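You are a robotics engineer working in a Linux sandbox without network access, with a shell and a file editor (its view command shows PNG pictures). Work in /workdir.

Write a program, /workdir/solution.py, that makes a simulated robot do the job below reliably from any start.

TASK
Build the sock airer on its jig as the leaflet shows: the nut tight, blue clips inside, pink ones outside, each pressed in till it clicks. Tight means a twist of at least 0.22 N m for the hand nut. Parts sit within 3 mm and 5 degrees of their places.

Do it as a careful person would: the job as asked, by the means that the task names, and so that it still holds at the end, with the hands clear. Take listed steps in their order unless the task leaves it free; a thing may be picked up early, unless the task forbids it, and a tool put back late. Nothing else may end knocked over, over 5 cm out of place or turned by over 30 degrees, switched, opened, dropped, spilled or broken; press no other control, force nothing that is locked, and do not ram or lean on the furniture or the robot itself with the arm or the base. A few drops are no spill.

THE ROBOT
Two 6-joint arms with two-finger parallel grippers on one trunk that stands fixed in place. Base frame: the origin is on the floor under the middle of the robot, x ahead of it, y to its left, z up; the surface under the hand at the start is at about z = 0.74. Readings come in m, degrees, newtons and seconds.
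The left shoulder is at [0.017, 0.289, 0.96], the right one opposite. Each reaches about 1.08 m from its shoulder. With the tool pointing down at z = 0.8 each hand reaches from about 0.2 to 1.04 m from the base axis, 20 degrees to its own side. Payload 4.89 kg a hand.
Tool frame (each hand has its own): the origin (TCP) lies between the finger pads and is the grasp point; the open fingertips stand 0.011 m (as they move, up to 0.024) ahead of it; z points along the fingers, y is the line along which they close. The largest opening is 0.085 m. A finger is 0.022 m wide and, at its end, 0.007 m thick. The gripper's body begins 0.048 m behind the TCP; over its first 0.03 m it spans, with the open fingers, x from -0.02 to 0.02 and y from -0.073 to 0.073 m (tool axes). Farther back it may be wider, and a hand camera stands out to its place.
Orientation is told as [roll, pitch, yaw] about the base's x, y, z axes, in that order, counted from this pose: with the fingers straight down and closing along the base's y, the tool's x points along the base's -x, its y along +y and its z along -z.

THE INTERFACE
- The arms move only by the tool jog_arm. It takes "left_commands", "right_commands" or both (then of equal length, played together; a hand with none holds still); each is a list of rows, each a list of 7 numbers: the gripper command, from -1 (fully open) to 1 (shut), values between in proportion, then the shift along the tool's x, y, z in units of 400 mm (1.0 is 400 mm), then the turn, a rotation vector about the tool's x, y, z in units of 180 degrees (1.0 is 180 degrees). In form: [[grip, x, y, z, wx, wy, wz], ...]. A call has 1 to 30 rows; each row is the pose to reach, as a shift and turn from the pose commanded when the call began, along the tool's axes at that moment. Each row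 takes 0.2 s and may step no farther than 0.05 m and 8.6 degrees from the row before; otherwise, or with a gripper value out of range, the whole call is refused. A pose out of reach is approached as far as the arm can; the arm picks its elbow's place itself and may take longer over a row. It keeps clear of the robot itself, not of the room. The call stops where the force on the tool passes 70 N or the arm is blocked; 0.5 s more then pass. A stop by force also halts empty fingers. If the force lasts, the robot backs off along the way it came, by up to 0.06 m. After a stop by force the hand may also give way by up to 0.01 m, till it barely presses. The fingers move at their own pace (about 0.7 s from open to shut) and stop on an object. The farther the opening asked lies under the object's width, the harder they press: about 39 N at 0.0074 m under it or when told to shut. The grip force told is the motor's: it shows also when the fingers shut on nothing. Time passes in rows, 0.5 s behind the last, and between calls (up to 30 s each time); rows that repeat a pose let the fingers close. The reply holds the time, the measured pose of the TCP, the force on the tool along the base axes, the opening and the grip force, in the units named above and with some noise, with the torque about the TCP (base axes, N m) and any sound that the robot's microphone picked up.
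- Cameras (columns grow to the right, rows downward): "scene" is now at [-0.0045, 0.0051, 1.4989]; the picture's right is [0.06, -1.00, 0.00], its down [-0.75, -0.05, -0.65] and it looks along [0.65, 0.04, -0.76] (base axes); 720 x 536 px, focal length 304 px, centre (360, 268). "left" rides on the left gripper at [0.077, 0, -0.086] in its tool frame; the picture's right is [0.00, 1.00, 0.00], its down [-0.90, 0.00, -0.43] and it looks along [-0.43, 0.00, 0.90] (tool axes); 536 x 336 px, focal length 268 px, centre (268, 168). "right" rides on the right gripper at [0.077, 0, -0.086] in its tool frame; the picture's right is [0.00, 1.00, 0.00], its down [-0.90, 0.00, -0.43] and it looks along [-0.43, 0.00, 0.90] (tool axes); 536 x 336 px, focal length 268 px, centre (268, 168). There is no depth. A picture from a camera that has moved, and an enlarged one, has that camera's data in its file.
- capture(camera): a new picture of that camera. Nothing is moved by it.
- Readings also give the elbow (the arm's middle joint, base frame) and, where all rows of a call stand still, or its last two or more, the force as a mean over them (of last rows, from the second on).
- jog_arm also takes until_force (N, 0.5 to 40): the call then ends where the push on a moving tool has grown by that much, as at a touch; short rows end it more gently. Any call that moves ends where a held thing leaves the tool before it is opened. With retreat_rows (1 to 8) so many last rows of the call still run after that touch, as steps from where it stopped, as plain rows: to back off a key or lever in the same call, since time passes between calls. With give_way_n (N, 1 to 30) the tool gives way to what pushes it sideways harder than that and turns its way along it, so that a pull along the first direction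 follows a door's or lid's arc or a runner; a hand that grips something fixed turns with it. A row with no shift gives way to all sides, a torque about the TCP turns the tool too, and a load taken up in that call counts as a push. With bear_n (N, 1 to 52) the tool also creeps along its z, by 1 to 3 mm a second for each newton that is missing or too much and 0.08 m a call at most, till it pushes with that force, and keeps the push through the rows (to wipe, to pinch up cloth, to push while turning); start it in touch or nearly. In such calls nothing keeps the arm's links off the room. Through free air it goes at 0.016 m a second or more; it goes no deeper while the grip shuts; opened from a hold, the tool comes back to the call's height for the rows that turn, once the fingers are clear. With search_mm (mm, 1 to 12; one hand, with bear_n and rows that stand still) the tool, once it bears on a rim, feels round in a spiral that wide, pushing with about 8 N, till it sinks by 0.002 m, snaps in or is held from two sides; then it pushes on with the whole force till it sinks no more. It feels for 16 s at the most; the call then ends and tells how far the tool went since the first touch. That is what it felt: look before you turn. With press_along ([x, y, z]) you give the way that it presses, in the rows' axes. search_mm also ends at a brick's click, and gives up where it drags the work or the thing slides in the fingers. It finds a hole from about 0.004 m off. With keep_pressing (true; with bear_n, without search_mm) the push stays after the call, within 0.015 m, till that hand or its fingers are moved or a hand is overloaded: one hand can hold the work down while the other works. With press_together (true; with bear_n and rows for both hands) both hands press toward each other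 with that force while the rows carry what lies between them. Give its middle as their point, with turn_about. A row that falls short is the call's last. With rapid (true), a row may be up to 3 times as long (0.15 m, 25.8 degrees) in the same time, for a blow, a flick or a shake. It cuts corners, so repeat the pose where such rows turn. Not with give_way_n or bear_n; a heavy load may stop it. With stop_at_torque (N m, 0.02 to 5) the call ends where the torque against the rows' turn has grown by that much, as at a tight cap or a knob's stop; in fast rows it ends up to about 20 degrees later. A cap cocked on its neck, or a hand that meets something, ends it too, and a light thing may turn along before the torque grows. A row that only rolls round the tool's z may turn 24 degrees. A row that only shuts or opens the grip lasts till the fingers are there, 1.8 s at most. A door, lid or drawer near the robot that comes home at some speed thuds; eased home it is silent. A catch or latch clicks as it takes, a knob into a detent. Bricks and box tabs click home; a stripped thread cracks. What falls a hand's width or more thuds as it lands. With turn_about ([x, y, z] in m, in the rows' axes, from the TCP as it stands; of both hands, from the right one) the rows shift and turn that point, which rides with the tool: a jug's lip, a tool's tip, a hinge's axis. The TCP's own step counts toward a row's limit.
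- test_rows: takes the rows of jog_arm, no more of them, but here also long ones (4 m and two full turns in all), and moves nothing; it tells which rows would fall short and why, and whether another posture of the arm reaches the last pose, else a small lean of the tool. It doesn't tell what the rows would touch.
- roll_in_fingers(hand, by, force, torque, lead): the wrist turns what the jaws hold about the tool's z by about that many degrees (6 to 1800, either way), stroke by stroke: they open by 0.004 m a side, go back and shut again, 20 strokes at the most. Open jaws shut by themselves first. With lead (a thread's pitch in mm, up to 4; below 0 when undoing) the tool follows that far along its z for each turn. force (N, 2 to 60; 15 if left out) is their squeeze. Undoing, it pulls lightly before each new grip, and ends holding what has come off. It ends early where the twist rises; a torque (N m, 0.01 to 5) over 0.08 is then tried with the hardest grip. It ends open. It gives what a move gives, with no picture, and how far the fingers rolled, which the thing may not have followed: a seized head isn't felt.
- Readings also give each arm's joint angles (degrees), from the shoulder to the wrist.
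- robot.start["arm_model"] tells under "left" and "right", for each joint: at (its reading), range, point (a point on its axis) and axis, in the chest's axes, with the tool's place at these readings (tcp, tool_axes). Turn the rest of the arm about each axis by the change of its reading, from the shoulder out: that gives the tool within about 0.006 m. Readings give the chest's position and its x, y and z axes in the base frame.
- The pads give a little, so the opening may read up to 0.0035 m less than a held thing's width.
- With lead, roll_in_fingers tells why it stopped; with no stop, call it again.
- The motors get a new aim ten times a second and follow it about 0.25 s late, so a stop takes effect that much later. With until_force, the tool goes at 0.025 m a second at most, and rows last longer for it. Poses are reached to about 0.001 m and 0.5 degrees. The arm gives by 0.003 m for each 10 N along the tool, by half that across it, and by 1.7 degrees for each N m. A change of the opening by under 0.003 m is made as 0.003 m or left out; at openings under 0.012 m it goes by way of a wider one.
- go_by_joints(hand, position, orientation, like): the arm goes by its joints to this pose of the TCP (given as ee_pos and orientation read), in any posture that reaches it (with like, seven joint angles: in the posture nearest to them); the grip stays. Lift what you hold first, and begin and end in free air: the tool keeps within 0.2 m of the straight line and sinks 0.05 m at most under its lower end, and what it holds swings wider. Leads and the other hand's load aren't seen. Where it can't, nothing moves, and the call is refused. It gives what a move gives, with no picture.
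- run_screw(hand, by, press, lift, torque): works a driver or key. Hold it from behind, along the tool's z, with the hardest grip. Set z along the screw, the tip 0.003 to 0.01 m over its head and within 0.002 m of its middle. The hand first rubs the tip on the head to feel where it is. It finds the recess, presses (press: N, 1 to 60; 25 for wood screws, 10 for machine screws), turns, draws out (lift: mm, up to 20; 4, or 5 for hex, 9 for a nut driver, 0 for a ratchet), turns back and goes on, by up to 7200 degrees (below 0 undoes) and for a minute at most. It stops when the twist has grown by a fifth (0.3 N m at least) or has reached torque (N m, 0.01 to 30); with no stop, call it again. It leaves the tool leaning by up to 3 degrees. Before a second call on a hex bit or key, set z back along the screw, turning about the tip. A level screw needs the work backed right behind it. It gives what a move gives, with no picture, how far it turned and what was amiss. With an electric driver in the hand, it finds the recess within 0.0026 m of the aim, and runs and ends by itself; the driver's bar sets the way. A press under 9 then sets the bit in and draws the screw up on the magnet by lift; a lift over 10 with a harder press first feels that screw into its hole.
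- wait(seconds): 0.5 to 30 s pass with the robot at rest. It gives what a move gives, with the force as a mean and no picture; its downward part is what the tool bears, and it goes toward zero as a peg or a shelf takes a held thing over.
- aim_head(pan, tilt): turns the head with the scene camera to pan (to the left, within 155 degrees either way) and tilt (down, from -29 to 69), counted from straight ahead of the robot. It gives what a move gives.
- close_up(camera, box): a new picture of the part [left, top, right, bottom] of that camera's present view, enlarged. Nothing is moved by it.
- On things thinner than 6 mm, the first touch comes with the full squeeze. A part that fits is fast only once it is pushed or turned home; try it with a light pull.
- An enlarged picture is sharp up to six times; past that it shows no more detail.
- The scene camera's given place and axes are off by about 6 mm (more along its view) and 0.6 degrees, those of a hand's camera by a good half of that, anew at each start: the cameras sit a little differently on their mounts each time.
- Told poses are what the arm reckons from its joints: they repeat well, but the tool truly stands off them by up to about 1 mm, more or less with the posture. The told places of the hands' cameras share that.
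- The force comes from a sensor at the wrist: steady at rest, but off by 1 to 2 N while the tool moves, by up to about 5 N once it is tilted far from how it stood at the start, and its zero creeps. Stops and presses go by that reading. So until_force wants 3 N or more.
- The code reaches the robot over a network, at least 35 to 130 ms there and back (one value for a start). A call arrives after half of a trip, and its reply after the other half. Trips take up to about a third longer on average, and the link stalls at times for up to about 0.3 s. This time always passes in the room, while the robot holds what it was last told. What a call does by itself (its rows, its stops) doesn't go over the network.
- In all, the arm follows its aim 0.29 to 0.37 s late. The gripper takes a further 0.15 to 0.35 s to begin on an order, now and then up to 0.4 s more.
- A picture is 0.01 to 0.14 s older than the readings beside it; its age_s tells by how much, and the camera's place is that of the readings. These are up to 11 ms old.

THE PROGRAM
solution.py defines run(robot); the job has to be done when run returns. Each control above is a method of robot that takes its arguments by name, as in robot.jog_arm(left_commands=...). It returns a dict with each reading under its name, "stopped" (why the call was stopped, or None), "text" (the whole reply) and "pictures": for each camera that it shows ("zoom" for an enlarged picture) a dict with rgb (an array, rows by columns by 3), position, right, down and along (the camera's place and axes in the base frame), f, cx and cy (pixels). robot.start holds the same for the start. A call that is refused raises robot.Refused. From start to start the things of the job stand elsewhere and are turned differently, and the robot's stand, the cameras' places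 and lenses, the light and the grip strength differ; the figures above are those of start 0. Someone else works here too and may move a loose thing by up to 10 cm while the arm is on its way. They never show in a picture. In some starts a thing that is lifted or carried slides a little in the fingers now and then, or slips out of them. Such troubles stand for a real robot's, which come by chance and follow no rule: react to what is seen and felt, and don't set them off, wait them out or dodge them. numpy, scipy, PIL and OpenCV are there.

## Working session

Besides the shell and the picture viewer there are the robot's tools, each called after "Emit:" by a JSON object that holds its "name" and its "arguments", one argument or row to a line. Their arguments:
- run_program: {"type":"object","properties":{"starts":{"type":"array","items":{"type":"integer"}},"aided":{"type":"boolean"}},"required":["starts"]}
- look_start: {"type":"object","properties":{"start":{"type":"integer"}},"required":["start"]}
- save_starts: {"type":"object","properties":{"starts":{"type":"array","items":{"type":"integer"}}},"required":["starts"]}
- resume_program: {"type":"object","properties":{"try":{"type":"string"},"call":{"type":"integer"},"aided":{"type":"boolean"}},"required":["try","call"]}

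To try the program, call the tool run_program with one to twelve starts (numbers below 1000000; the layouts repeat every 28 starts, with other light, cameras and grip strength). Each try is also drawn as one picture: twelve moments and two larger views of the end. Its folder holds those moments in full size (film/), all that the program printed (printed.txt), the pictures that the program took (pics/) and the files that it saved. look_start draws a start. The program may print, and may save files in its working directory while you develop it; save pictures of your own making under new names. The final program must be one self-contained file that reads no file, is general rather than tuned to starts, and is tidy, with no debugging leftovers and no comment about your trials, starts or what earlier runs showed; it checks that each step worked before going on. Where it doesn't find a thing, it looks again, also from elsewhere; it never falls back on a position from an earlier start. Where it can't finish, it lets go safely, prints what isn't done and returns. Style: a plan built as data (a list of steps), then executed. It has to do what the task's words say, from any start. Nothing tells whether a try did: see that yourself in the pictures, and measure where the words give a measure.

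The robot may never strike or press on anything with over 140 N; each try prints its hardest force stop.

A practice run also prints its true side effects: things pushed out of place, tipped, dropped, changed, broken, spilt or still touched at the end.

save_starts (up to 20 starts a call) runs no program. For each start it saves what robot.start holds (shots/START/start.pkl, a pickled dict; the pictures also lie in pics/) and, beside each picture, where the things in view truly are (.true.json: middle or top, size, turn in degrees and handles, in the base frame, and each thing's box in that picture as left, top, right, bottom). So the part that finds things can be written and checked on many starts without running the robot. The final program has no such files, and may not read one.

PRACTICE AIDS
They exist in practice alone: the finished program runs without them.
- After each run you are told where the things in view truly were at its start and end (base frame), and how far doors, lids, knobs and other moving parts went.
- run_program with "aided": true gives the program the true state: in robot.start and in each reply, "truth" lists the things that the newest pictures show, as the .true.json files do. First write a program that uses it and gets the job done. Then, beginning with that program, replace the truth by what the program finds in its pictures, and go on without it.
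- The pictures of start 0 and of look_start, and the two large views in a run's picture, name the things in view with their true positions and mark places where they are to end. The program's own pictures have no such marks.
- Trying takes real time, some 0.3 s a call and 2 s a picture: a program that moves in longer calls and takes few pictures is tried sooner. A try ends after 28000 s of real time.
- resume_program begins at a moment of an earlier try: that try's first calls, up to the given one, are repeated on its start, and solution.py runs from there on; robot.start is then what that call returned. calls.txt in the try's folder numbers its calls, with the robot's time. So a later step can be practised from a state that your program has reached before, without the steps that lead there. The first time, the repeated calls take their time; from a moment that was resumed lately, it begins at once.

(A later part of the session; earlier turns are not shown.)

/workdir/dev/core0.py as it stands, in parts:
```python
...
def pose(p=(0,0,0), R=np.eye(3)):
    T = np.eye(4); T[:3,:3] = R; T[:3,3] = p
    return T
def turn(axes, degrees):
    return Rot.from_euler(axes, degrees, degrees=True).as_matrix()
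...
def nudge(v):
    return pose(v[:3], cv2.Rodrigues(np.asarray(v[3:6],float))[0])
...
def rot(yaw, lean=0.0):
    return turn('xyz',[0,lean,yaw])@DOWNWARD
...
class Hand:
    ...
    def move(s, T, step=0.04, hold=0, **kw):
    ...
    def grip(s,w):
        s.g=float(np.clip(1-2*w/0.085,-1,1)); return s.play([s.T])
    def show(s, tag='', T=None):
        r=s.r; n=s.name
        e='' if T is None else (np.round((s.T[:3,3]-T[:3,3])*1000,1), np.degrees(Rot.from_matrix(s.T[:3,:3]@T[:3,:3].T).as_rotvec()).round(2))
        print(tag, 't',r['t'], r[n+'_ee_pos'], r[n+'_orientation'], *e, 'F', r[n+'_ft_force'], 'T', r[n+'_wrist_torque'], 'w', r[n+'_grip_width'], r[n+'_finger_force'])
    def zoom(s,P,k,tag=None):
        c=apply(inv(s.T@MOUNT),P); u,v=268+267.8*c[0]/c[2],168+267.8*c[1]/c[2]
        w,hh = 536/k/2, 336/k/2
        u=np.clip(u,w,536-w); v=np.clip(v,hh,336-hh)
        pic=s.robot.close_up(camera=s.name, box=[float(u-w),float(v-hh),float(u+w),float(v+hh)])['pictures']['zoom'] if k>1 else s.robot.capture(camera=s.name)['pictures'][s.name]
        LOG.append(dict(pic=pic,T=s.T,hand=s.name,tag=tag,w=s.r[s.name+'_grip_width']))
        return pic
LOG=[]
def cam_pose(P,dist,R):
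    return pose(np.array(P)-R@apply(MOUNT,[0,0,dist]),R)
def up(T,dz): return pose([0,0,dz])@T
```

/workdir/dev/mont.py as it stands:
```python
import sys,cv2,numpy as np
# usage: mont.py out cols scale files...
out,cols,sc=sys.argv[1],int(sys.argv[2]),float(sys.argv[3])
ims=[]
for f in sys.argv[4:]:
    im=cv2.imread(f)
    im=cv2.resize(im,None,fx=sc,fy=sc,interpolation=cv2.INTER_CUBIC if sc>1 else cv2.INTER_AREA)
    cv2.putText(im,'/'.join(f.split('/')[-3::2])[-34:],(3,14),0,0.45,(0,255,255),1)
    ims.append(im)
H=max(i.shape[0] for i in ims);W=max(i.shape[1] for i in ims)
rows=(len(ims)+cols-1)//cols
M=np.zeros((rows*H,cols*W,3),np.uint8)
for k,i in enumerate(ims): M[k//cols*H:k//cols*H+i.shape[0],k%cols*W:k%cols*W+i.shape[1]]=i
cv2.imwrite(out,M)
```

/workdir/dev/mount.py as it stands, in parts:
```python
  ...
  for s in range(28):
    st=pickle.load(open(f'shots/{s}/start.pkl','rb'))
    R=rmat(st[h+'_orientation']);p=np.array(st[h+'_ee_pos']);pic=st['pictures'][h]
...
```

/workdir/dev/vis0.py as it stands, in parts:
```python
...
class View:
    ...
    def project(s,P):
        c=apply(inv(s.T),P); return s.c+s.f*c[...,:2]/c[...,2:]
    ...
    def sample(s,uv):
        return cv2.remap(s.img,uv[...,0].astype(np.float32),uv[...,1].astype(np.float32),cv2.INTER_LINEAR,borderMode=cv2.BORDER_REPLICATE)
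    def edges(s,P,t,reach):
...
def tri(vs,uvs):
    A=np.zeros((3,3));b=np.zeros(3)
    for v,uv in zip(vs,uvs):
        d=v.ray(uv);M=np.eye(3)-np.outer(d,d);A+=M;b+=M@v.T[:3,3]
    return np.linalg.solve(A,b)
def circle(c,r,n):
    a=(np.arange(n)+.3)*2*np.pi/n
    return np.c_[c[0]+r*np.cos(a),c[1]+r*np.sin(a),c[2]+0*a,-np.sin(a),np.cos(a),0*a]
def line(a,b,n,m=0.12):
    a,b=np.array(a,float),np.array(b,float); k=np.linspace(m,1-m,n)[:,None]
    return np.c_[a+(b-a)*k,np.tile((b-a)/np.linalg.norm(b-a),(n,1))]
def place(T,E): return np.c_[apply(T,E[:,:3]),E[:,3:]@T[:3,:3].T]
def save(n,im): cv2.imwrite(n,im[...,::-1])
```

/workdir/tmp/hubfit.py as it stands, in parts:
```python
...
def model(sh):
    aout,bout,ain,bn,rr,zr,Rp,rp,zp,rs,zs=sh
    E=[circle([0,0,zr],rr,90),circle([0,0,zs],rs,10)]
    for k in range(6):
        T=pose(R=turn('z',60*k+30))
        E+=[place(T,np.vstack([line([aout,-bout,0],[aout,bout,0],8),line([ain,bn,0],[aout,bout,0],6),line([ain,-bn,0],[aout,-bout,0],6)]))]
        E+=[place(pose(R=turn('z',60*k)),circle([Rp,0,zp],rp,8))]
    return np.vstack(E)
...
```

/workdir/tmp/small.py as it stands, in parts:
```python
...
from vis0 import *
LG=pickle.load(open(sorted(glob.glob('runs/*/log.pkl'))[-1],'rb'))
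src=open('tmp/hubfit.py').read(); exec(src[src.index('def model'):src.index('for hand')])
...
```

```bash
cd /workdir; cat >> dev/vis0.py <<'EOF'
FIX19={'right':nudge(np.r_[np.array([-3.3749,-1.0694,-7.2617])/1000,np.radians([0.4272,0.0708,0.041])]),'left':nudge(np.r_[np.array([0.1688,-2.469,-4.2383])/1000,np.radians([-0.2218,0.2683,-0.1396])])}
EOF
python3 - <<'EOF'
import sys; sys.path.insert(0,'dev')
from vis0 import *
LG=pickle.load(open('runs/005_start19/log.pkl','rb'))
V=[View(l['pic'],FIX19['left']) for l in LG if l['tag']=='nut']
print(tri(V[1:],[(964-536,1191-1008),(1425-1072,1036-1008)]))
EOF
cat dev/core0.py > solution.py; cat >> solution.py <<'EOF'
def run(robot):
    L = Hand(robot,'left'); H = Hand(robot,'right')
    A=[0.551,0.167,0.75]
    for yaw,lean,d in [(101,25,.24),(101,-20,.24),(-79,10,.27),(11,-10,.24)]:
        T=cam_pose(A,d,rot(yaw,lean))
        L.move(up(L.T,0.1)); L.move(up(T,.1)); L.move(T)
        L.zoom(A,3,'arm')
    N=[0.851,0.099,0.755]
    for yaw,lean,d in [(-70,-30,.25),(-120,0,.22),(-100,20,.24),(20,-10,.28)]:
        T=cam_pose(N,d,rot(yaw,lean))
        L.move(up(L.T,0.05)); L.move(up(T,.05)); L.move(T)
        L.zoom(N,3.6,'nut')
    L.move(up(L.T,0.1)); L.move(pose([0.5,0.3,1.05],rot(-90,0)))
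    C=np.array([0.504,-0.151,0.81])
    T=pose(C+[0,0,0.002],rot(-30))
    H.move(up(T,.08)); H.grip(0.03); H.move(up(T,.04)); H.zoom(C-[0,0,.02],3,'pre'); H.move(T,step=0.01); H.show('at',T); H.zoom(C-[0,0,.025],4,'at')
    H.grip(0); H.show('shut',T); H.zoom(C-[0,0,.025],4,'shut')
    for i in range(5): H.move(up(H.T,.003),hold=2); H.show('lift',T)
    H.move(up(H.T,.1)); H.zoom(H.T[:3,3]-[0,0,.03],4,'held')
    for yaw in (0,90):
        H.move(pose([0.45,-0.05,1.0],rot(yaw)))
        P=H.T[:3,3]-[0,0,.04]
        L.move(cam_pose(P,0.22,rot(-90,-64.5))); L.zoom(P,4,'side')
    H.zoom(H.T[:3,3]-[0,0,.03],4,'held')
    pickle.dump(LOG,open('log.pkl','wb'))
EOF
```

```text
[0.8665 0.1185 0.7648]
```

Emit:
{"name": "run_program", "arguments": {
  "starts": [19],
  "aided": true
}}

```text
start 19: the program ran to its end; ended at 74 s after 56 calls; force stops 0; side effects: sa blue5 is still touched; picture: runs/008_start19/film.png
truly, at the start (base frame, m): airer arm middle [0.551, 0.167, 0.747], turned 11.0 degrees; airer arm middle [0.407, 0.237, 0.747], turned -134.0 degrees; airer arm middle [0.544, 0.29, 0.747], turned 20.0 degrees; airer arm middle [0.724, 0.283, 0.747], turned -19.0 degrees; airer arm middle [0.564, 0.42, 0.747], turned -12.0 degrees; airer arm middle [0.612, 0.546, 0.747], turned -5.0 degrees; sock clip middle [0.523, -0.323, 0.778], turned -30.0 degrees; sock clip middle [0.479, -0.296, 0.778], turned -30.0 degrees; sock clip middle [0.457, -0.23, 0.778], turned -30.0 degrees; sock clip middle [0.547, -0.283, 0.778], turned -30.0 degrees; sock clip middle [0.504, -0.151, 0.778], turned -30.0 degrees; sock clip middle [0.48, -0.191, 0.778], turned -30.0 degrees; sock clip middle [0.549, -0.177, 0.778], turned -30.0 degrees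; sock clip middle [0.502, -0.257, 0.778], turned -30.0 degrees; sock clip middle [0.57, -0.243, 0.778], turned -30.0 degrees; sock clip middle [0.525, -0.217, 0.778], turned -30.0 degrees
truly, at the end (base frame, m): airer arm middle [0.551, 0.167, 0.747], turned 11.0 degrees; airer arm middle [0.407, 0.237, 0.747], turned -134.0 degrees; airer arm middle [0.544, 0.29, 0.747], turned 20.0 degrees; airer arm middle [0.724, 0.283, 0.747], turned -19.0 degrees; airer arm middle [0.564, 0.42, 0.747], turned -12.0 degrees; airer arm middle [0.612, 0.546, 0.747], turned -5.0 degrees; sock clip middle [0.523, -0.323, 0.778], turned -30.0 degrees; sock clip middle [0.479, -0.296, 0.778], turned -30.0 degrees; sock clip middle [0.457, -0.23, 0.778], turned -30.0 degrees; sock clip middle [0.547, -0.283, 0.778], turned -30.0 degrees; sock clip middle [0.451, -0.051, 0.966], turned 90.0 degrees; sock clip middle [0.48, -0.191, 0.778], turned -30.0 degrees; sock clip middle [0.549, -0.177, 0.778], turned -30.0 degrees; sock clip middle [0.502, -0.257, 0.778], turned -30.0 degrees; sock clip middle [0.57, -0.243, 0.778], turned -30.0 degrees; sock clip middle [0.525, -0.217, 0.778], turned -30.0 degrees
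at t 56.8 [0.5044, -0.1513, 0.8119] [0.4, 0.1, -30.1] [ 0.4 -0.3 -0.1] [ 0.4  -0.11 -0.1 ] F [0.6, 0.8, 1.1] T [-0.12, 0.08, 0.01] w 0.0302 0.1
shut t 58.7 [0.5043, -0.1514, 0.8119] [0.4, 0.1, -29.6] [ 0.3 -0.4 -0.1] [ 0.4  -0.11  0.4 ] F [0.4, 0.9, 0.6] T [-0.14, 0.04, -0.01] w 0.0119 36.7
lift t 59.9 [0.5042, -0.1514, 0.8149] [0.4, 0.1, -29.6] [ 0.2 -0.4  2.9] [ 0.4  -0.11  0.4 ] F [0.2, 0.4, 0.2] T [-0.04, 0.03, -0.01] w 0.0119 37.0
lift t 61.2 [0.5042, -0.1511, 0.818] [0.4, 0.1, -29.6] [ 0.2 -0.1  6. ] [ 0.4  -0.11  0.4 ] F [-0.1, 0.3, 0.2] T [-0.04, -0.02, -0.02] w 0.0119 36.8
lift t 62.4 [0.5041, -0.1513, 0.8211] [0.4, 0.1, -29.6] [ 0.1 -0.3  9.1] [ 0.4  -0.11  0.4 ] F [-0.2, 0.0, 0.1] T [0.0, -0.02, -0.01] w 0.0119 37.1
lift t 63.6 [0.5041, -0.1512, 0.824] [0.4, 0.1, -29.6] [ 0.1 -0.2 12. ] [ 0.4  -0.11  0.4 ] F [-0.1, 0.2, 0.0] T [-0.03, -0.02, -0.02] w 0.0119 37.3
lift t 64.9 [0.5041, -0.1513, 0.8272] [0.4, 0.1, -29.6] [ 0.1 -0.3 15.2] [ 0.4  -0.11  0.4 ] F [0.3, -0.1, -0.1] T [0.01, 0.03, -0.03] w 0.0119 36.8
```

```bash
cd /workdir; F=(runs/008*/pics/*zoom.png); python3 dev/mont.py tmp/a.png 3 1 ${F[@]:3:12}
```

```text
(no output)
```

View /workdir/tmp/a.png

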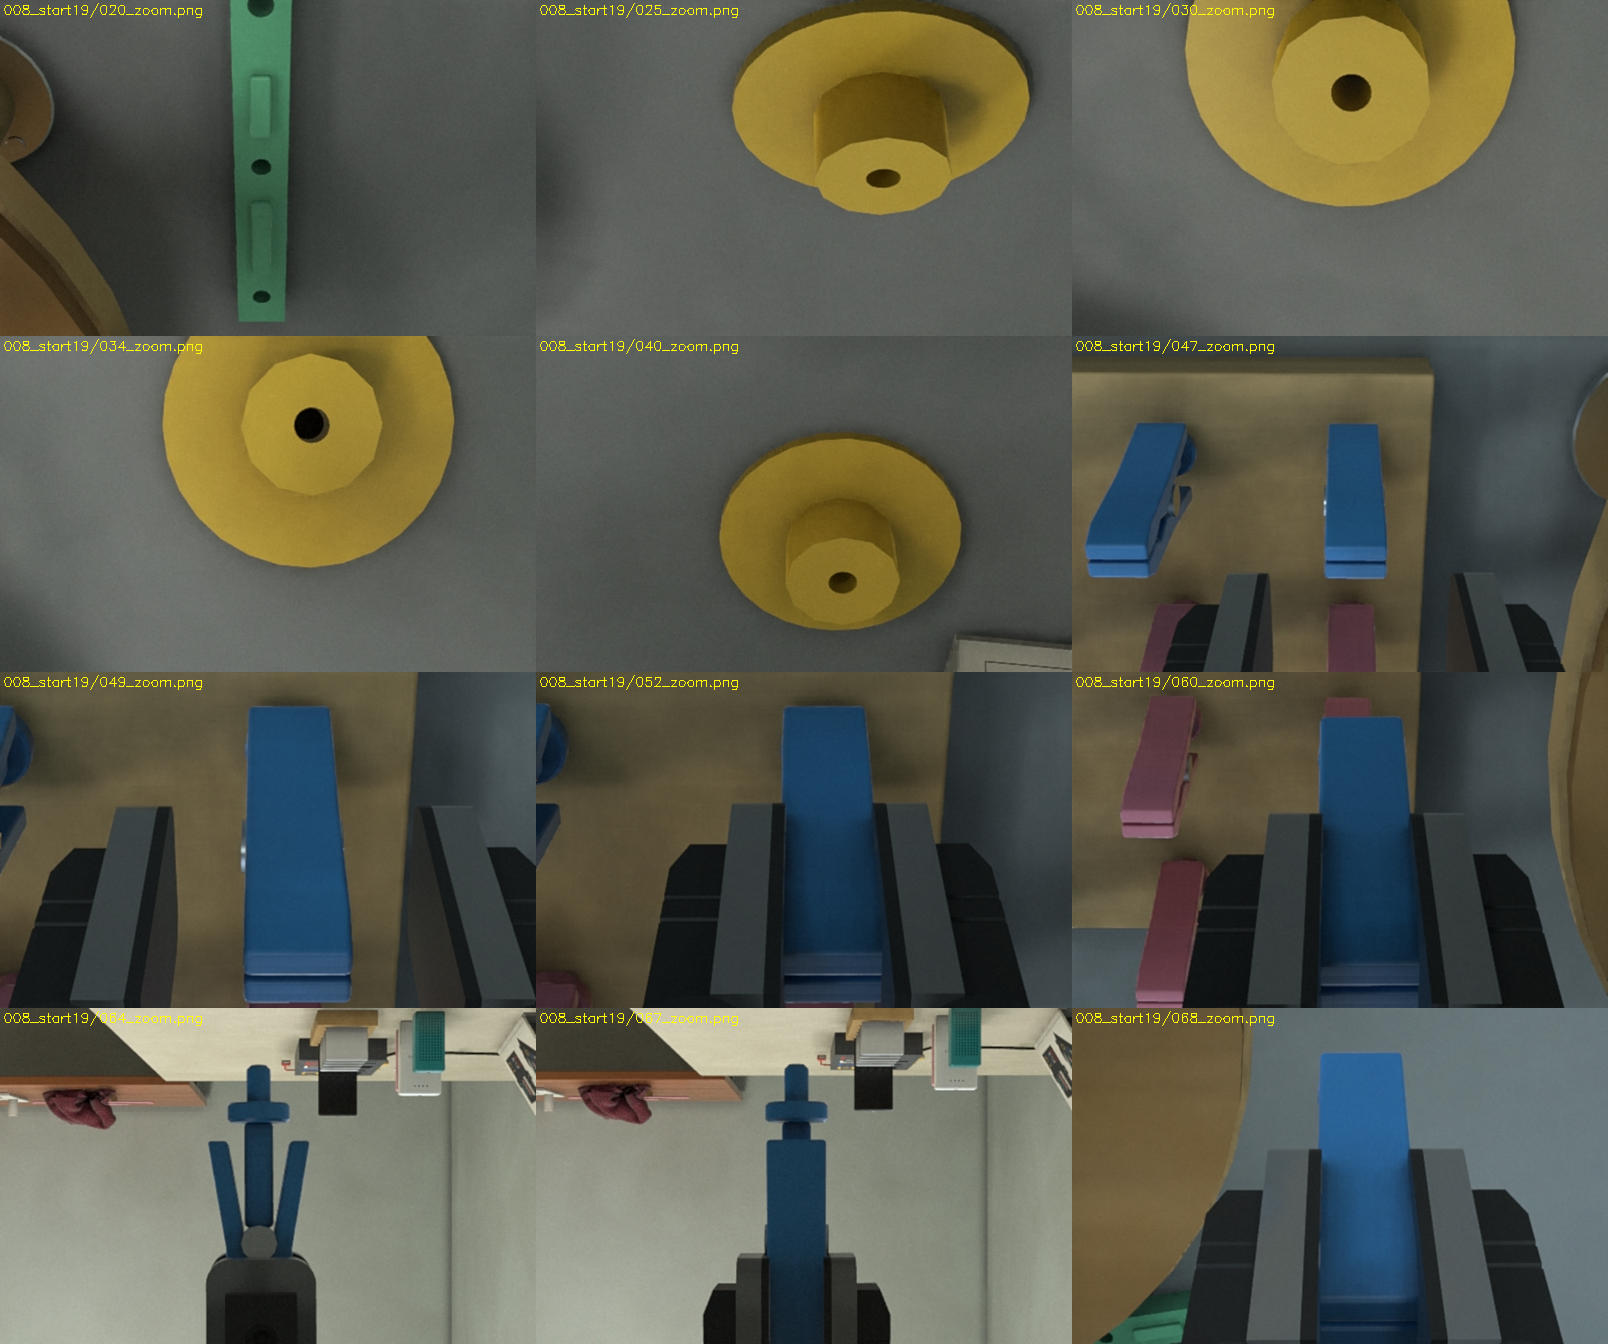

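```bash
cd /workdir; cat > tmp/geo.py <<'EOF'
import sys; sys.path.insert(0,'dev')
from vis0 import *
LG=pickle.load(open('runs/008_start19/log.pkl','rb')); L5=pickle.load(open('runs/005_start19/log.pkl','rb'))
def views(L,tag): return [View(l['pic'],FIX19[l['hand']]) for l in L if l['tag']==tag]
def fit(V,model,names,sh0,p0,reaches=(14,10,8,6,4,3,3,3),stiff=3):
    sh0=np.array(sh0)/1000; x=np.r_[p0,sh0]
    def E(x): return place(pose(x[:3],turn('z',np.degrees(x[3]))),model(x[4:]))
    for it,reach in enumerate(reaches):
        e=E(x); M=[v.edges(e[:,:3],e[:,3:],reach) for v in V]
        def res(x):
            e=E(x)
            return np.concatenate([(((v.project(e[:,:3])-q)*n).sum(1))[ok] for v,(q,n,ok) in zip(V,M)]+[(x[4:]-sh0)*(3000 if it<stiff else 100)])
        r=least_squares(res,x,loss='cauchy',f_scale=reach/3,x_scale=1e-3,max_nfev=25); x=r.x
    print(x[:3],np.degrees(x[3]).round(2),'med',np.median(abs(r.fun)),dict(zip(names.split(),(x[4:]*1000).round(2).tolist())))
    return E(x)
def arm(sh):
    L,W,h1,r1,h2,r2,h3,r3=sh
    return np.vstack([line([-L,W,0],[L,W,0],30,.02),line([-L,-W,0],[L,-W,0],30,.02),line([-L,W,0],[-L,-W,0],8),line([L,W,0],[L,-W,0],8),circle([h1,0,0],r1,16),circle([h2,0,0],r2,16),circle([h3,0,0],r3,16)])
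V=views(LG,'arm'); e=fit(V,arm,'L W h1 r1 h2 r2 h3 r3',[63,8,-55,3.6,-3,3,51,3],[0.551,0.167,0.752,np.radians(11)])
def grid(im,xr,yr,res):
    im=im.copy()
    for x in np.arange(np.ceil(xr[0]*200)/200,xr[1],.005):
        u=int(round((x-xr[0])/res)); im[::6,min(u,im.shape[1]-1)]=(255,255,0); cv2.putText(im,'%d'%round(x*1000),(u,10),0,.3,(255,255,255))
    for y in np.arange(np.ceil(yr[0]*200)/200,yr[1],.005):
        v=im.shape[0]-1-int(round((y-yr[0])/res)); im[v,::6]=(255,255,0); cv2.putText(im,'%d'%round(y*1000),(0,v),0,.3,(255,255,255))
    return im
def rect(v,T,xr,yr,res): return grid(v.rect(T,xr,yr,res),xr,yr,res)
A=pose([0.551,0.167,0.752],turn('z',11))
a=rect(V[1],A@pose([0,-.008,0],turn('x',90)),(-.07,.07),(-.016,.012),.0001)
b=rect(V[0],A@pose([0,0,.0025]),(-.07,.07),(-.01,.01),.0001)
def nut(sh):
    rb,rk,rf,zf=sh
    c=[[rk*np.cos(a),rk*np.sin(a),0] for a in np.radians(np.arange(11)*36)]
    return np.vstack([circle([0,0,0],rb,24),circle([0,0,zf],rf,80)]+[line(c[i],c[i+1],4,.2) for i in range(10)])
V=views(LG,'nut')+views(L5,'nut')[1:]
for y in (0,12,24): e=fit(V,nut,'rb rk rf zf',[4,15.5,36,-20],[0.8665,0.1185,0.7648,np.radians(y)])
V=views(LG,'side')
c=rect(V[0],pose([0.4500,-0.05,0.998],turn('x',90)),(-.02,.02),(-.068,.004),.0001)
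d=rect(V[1],pose([0.4500,-0.05,0.998],turn('x',90)),(-.015,.015),(-.068,.004),.0001)
V=views(L5,'board')
f=rect(V[0],pose([0.479,-0.296,0.81],turn('z',-30))@pose([0,-.006,0],turn('x',90)),(-.015,.015),(-.068,.004),.0001)
g=rect(V[1],pose([0.479,-0.296,0.81],turn('z',-30))@pose([0,-.006,0],turn('x',90)),(-.02,.02),(-.068,.004),.0001)
save('tmp/a.png',np.vstack([a[:,:1400],b[:,:1400],np.hstack([c,d,f,g])[:,:1400]]))
EOF
python3 tmp/geo.py
```

```text
[0.5511 0.1661 0.7529] 10.99 med 0.15896507971066287 {'L': 63.09, 'W': 8.01, 'h1': -55.18, 'r1': 3.41, 'h2': -3.03, 'r2': 2.86, 'h3': 51.1, 'r3': 2.87}
[0.8665 0.1182 0.7649] -4.86 med 0.5806869266416286 {'rb': 4.21, 'rk': 17.35, 'rf': 38.05, 'zf': -20.06}
[0.8665 0.1181 0.7649] 13.44 med 0.5792274451684252 {'rb': 4.21, 'rk': 17.36, 'rf': 38.05, 'zf': -20.06}
[0.8664 0.1181 0.7649] 27.37 med 0.5745242607834191 {'rb': 4.21, 'rk': 17.35, 'rf': 38.05, 'zf': -20.09}
```

View /workdir/tmp/a.png

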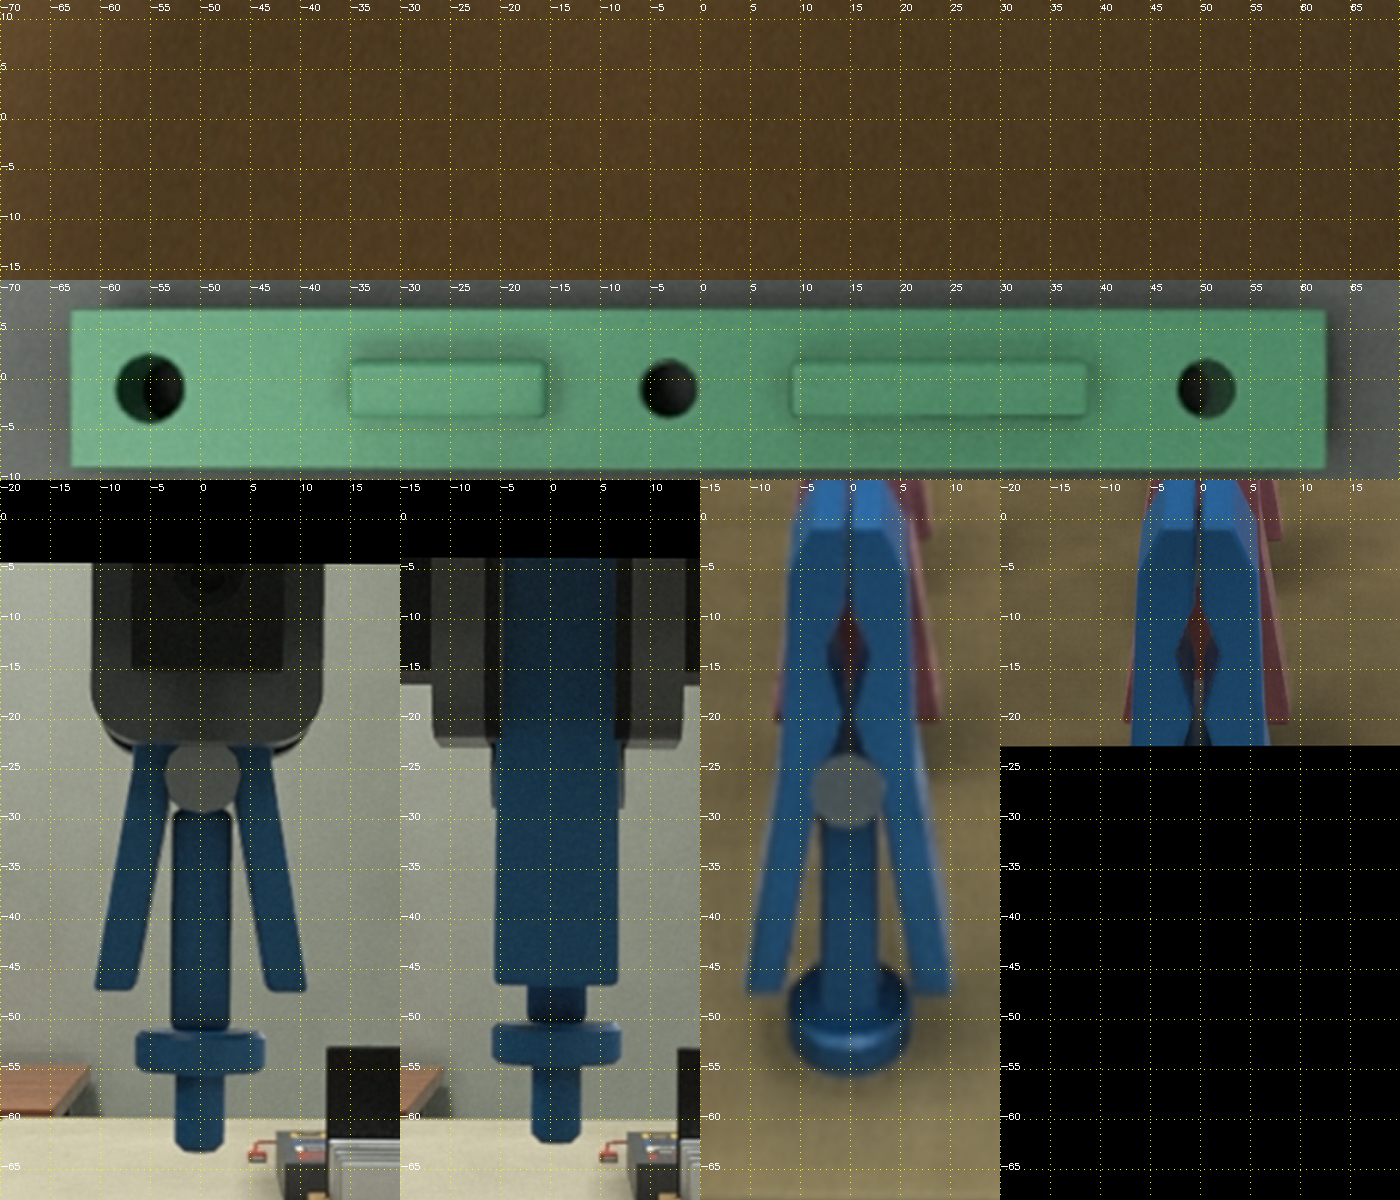

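```bash
cd /workdir; cat > tmp/geo2.py <<'EOF'
src=open('tmp/geo.py').read(); exec(src[:src.index('def arm')])
def nut(sh):
    rb,rk,rf,zf=sh
    c=[[rk*np.cos(a),rk*np.sin(a),0] for a in np.radians(np.arange(13)*30)]
    return np.vstack([circle([0,0,0],rb,24),circle([0,0,zf],rf,80)]+[line(c[i],c[i+1],4,.2) for i in range(12)])
V=views(LG,'nut')+views(L5,'nut')[1:]
for y in (0,15): e=fit(V,nut,'rb rk rf zf',[4,17.5,38,-20],[0.8665,0.1185,0.7648,np.radians(y)])
# radial/height scans round the hub
V=views(L5,'hub')[9:]; C=np.array([0.625,-0.0008,0.8277])
def scan(V,rs,zs):
    S=np.zeros((len(zs),len(rs)))
    for v in V:
        for i,z in enumerate(zs):
            for j,r in enumerate(rs):
                e=circle(C+[0,0,z],r,120); p=v.project(e[:,:3]); d=v.project(e[:,:3]+e[:,3:]*1e-4)-p; d/=np.linalg.norm(d,axis=1,keepdims=True); n=d[:,::-1]*[1,-1]
                ok=(p>3).all(1)&(p<[532,332]).all(1)
                S[i,j]+=np.minimum(np.linalg.norm(v.sample((p+n*.7)[None])-v.sample((p-n*.7)[None]),axis=2)[0],25)[ok].sum()
    from scipy.ndimage import maximum_filter
    pk=np.argwhere(S==maximum_filter(S,5)); pk=sorted(pk,key=lambda k:-S[tuple(k)])[:4]
    print([(round(rs[j]*1000,1),round(zs[i]*1000,1),int(S[i,j])) for i,j in pk])
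scan(V,np.arange(.064,.072,.0004),np.arange(-.018,-.004,.0004))
scan(V,np.arange(.039,.046,.0004),np.arange(-.018,-.004,.0004))
C=np.array([0.6249,0,0.8266]); scan(views(L5,'hub')[:9]+views(L5,'wide')+views(L5,'board')[:1],np.arange(.14,.165,.001),np.arange(-.04,-.004,.001))
import json
im=np.zeros((700,800,3),np.uint8)
for s in range(28):
    st=pickle.load(open(f'shots/{s}/start.pkl','rb'))
    for c in ('left','right'):
        rgb=cv2.GaussianBlur(st['pictures'][c]['rgb'].astype(np.float32),(0,0),.8)[:230]
        l=np.log(rgb+4); ab=np.stack([l[...,0]-l[...,1],l[...,2]-l[...,1]],-1)
        g=(rgb.min(2)>35)&(np.abs(ab).max(2)<.25); w=np.median(ab[g],0); ab=ab-w
        m=(rgb.max(2)>40)&(cv2.morphologyEx(ab,cv2.MORPH_GRADIENT,np.ones((3,3))).max(2)<.12)
        u=np.clip(400+ab[m][:,0]*250,0,799).astype(int); v=np.clip(250-ab[m][:,1]*250,0,699).astype(int)
        im[v,u]=np.clip(rgb[m]/rgb[m].max(1,keepdims=True)*230,0,255)
for k in np.arange(-1.5,1.6,.25):
    im[::5,int(400+k*250)]=120; cv2.putText(im,'%.2f'%k,(int(400+k*250),10),0,.35,(255,255,255))
    if 0<=250-k*250<700: im[int(250-k*250),::5]=120; cv2.putText(im,'%.2f'%k,(0,int(250-k*250)),0,.35,(255,255,255))
save('tmp/a.png',im)
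EOF
python3 tmp/geo2.py | sed 's/np.float64//g'
```

```text
[0.8664 0.1181 0.7649] -8.33 med 0.51768437069792 {'rb': 4.21, 'rk': 17.08, 'rf': 38.04, 'zf': -20.08}
[0.8664 0.1181 0.7649] 21.68 med 0.5185700041438577 {'rb': 4.21, 'rk': 17.08, 'rf': 38.05, 'zf': -20.09}
[((68.0), (-9.2), 19430), ((68.0), (-14.8), 18306), ((65.6), (-6.4), 13593), ((70.0), (-16.8), 13388)]
[((43.0), (-9.2), 20701), ((42.2), (-4.4), 14211), ((39.0), (-14.8), 5579)]
[((144.0), (-9.0), 4388), ((146.0), (-14.0), 3046), ((151.0), (-13.0), 2690), ((154.0), (-24.0), 2157)]
```

View /workdir/tmp/a.png

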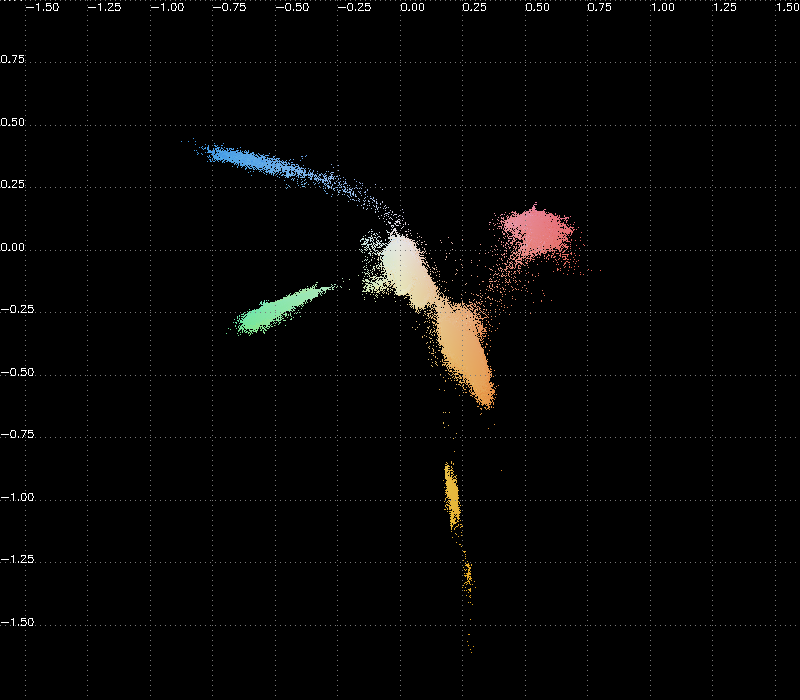

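```bash
cd /workdir
cat dev/core0.py > solution.py; cat >> solution.py <<'EOF'
def run(robot):
    L = Hand(robot,'left'); H = Hand(robot,'right')
    L.move(pose([0.5,0.3,1.05],rot(-90,0)))
    for yaw,w in ((90,0.026),(90,0.045),(0,0.026)):
        H.move(pose([0.45,-0.15,1.0],rot(yaw))); H.grip(w)
        P=np.array([0.45,-0.15,1.06])
        L.move(cam_pose(P,0.6,rot(-90,-64.5))); L.zoom(P,3.5,H.T)
    pickle.dump(LOG,open('log.pkl','wb'))
EOF
cat > tmp/geo3.py <<'EOF'
import glob
src=open('tmp/geo.py').read(); exec(src[:src.index('def arm')]); exec(src[src.index('def grid'):src.index('A=pose([0.551')])
LG=pickle.load(open(sorted(glob.glob('runs/*/log.pkl'))[-1],'rb'))
out=[]
for l in LG:
    v=View(l['pic'],FIX19['left']); im=v.rect(pose(l['tag'][:3,3],turn('x',90)),(-.13,.08),(-.03,.16),.0004)
    im=(255*(im/255)**.6).astype(np.uint8)
    for x in range(-120,80,20): u=int((x+130)/.4); im[::4,u]=(255,255,0); cv2.putText(im,str(x),(u,10),0,.35,(255,0,0))
    for y in range(-20,160,20): u=im.shape[0]-1-int((y+30)/.4); im[u,::4]=(255,255,0); cv2.putText(im,str(y),(0,u),0,.35,(255,0,0))
    out.append(im)
save('tmp/a.png',np.hstack(out))
EOF
```

```text
(no output)
```

Emit:
{"name": "run_program", "arguments": {
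  "starts": [19],
  "aided": true
}}

```text
start 19: the program ran to its end; ended at 19 s after 13 calls; force stops 0; side effects: none; picture: runs/009_start19/film.png
truly, at the start (base frame, m): airer arm middle [0.551, 0.167, 0.747], turned 11.0 degrees; airer arm middle [0.407, 0.237, 0.747], turned -134.0 degrees; airer arm middle [0.544, 0.29, 0.747], turned 20.0 degrees; airer arm middle [0.724, 0.283, 0.747], turned -19.0 degrees; airer arm middle [0.564, 0.42, 0.747], turned -12.0 degrees; airer arm middle [0.612, 0.546, 0.747], turned -5.0 degrees; sock clip middle [0.523, -0.323, 0.778], turned -30.0 degrees; sock clip middle [0.479, -0.296, 0.778], turned -30.0 degrees; sock clip middle [0.457, -0.23, 0.778], turned -30.0 degrees; sock clip middle [0.547, -0.283, 0.778], turned -30.0 degrees; sock clip middle [0.504, -0.151, 0.778], turned -30.0 degrees; sock clip middle [0.48, -0.191, 0.778], turned -30.0 degrees; sock clip middle [0.549, -0.177, 0.778], turned -30.0 degrees; sock clip middle [0.502, -0.257, 0.778], turned -30.0 degrees; sock clip middle [0.57, -0.243, 0.778], turned -30.0 degrees; sock clip middle [0.525, -0.217, 0.778], turned -30.0 degrees
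truly, at the end (base frame, m): airer arm middle [0.551, 0.167, 0.747], turned 11.0 degrees; airer arm middle [0.407, 0.237, 0.747], turned -134.0 degrees; airer arm middle [0.544, 0.29, 0.747], turned 20.0 degrees; airer arm middle [0.724, 0.283, 0.747], turned -19.0 degrees; airer arm middle [0.564, 0.42, 0.747], turned -12.0 degrees; airer arm middle [0.612, 0.546, 0.747], turned -5.0 degrees; sock clip middle [0.523, -0.323, 0.778], turned -30.0 degrees; sock clip middle [0.479, -0.296, 0.778], turned -30.0 degrees; sock clip middle [0.457, -0.23, 0.778], turned -30.0 degrees; sock clip middle [0.547, -0.283, 0.778], turned -30.0 degrees; sock clip middle [0.504, -0.151, 0.778], turned -30.0 degrees; sock clip middle [0.48, -0.191, 0.778], turned -30.0 degrees; sock clip middle [0.549, -0.177, 0.778], turned -30.0 degrees; sock clip middle [0.502, -0.257, 0.778], turned -30.0 degrees; sock clip middle [0.57, -0.243, 0.778], turned -30.0 degrees; sock clip middle [0.525, -0.217, 0.778], turned -30.0 degrees
```

```bash
cd /workdir; python3 tmp/geo3.py
```

```text
(no output)
```

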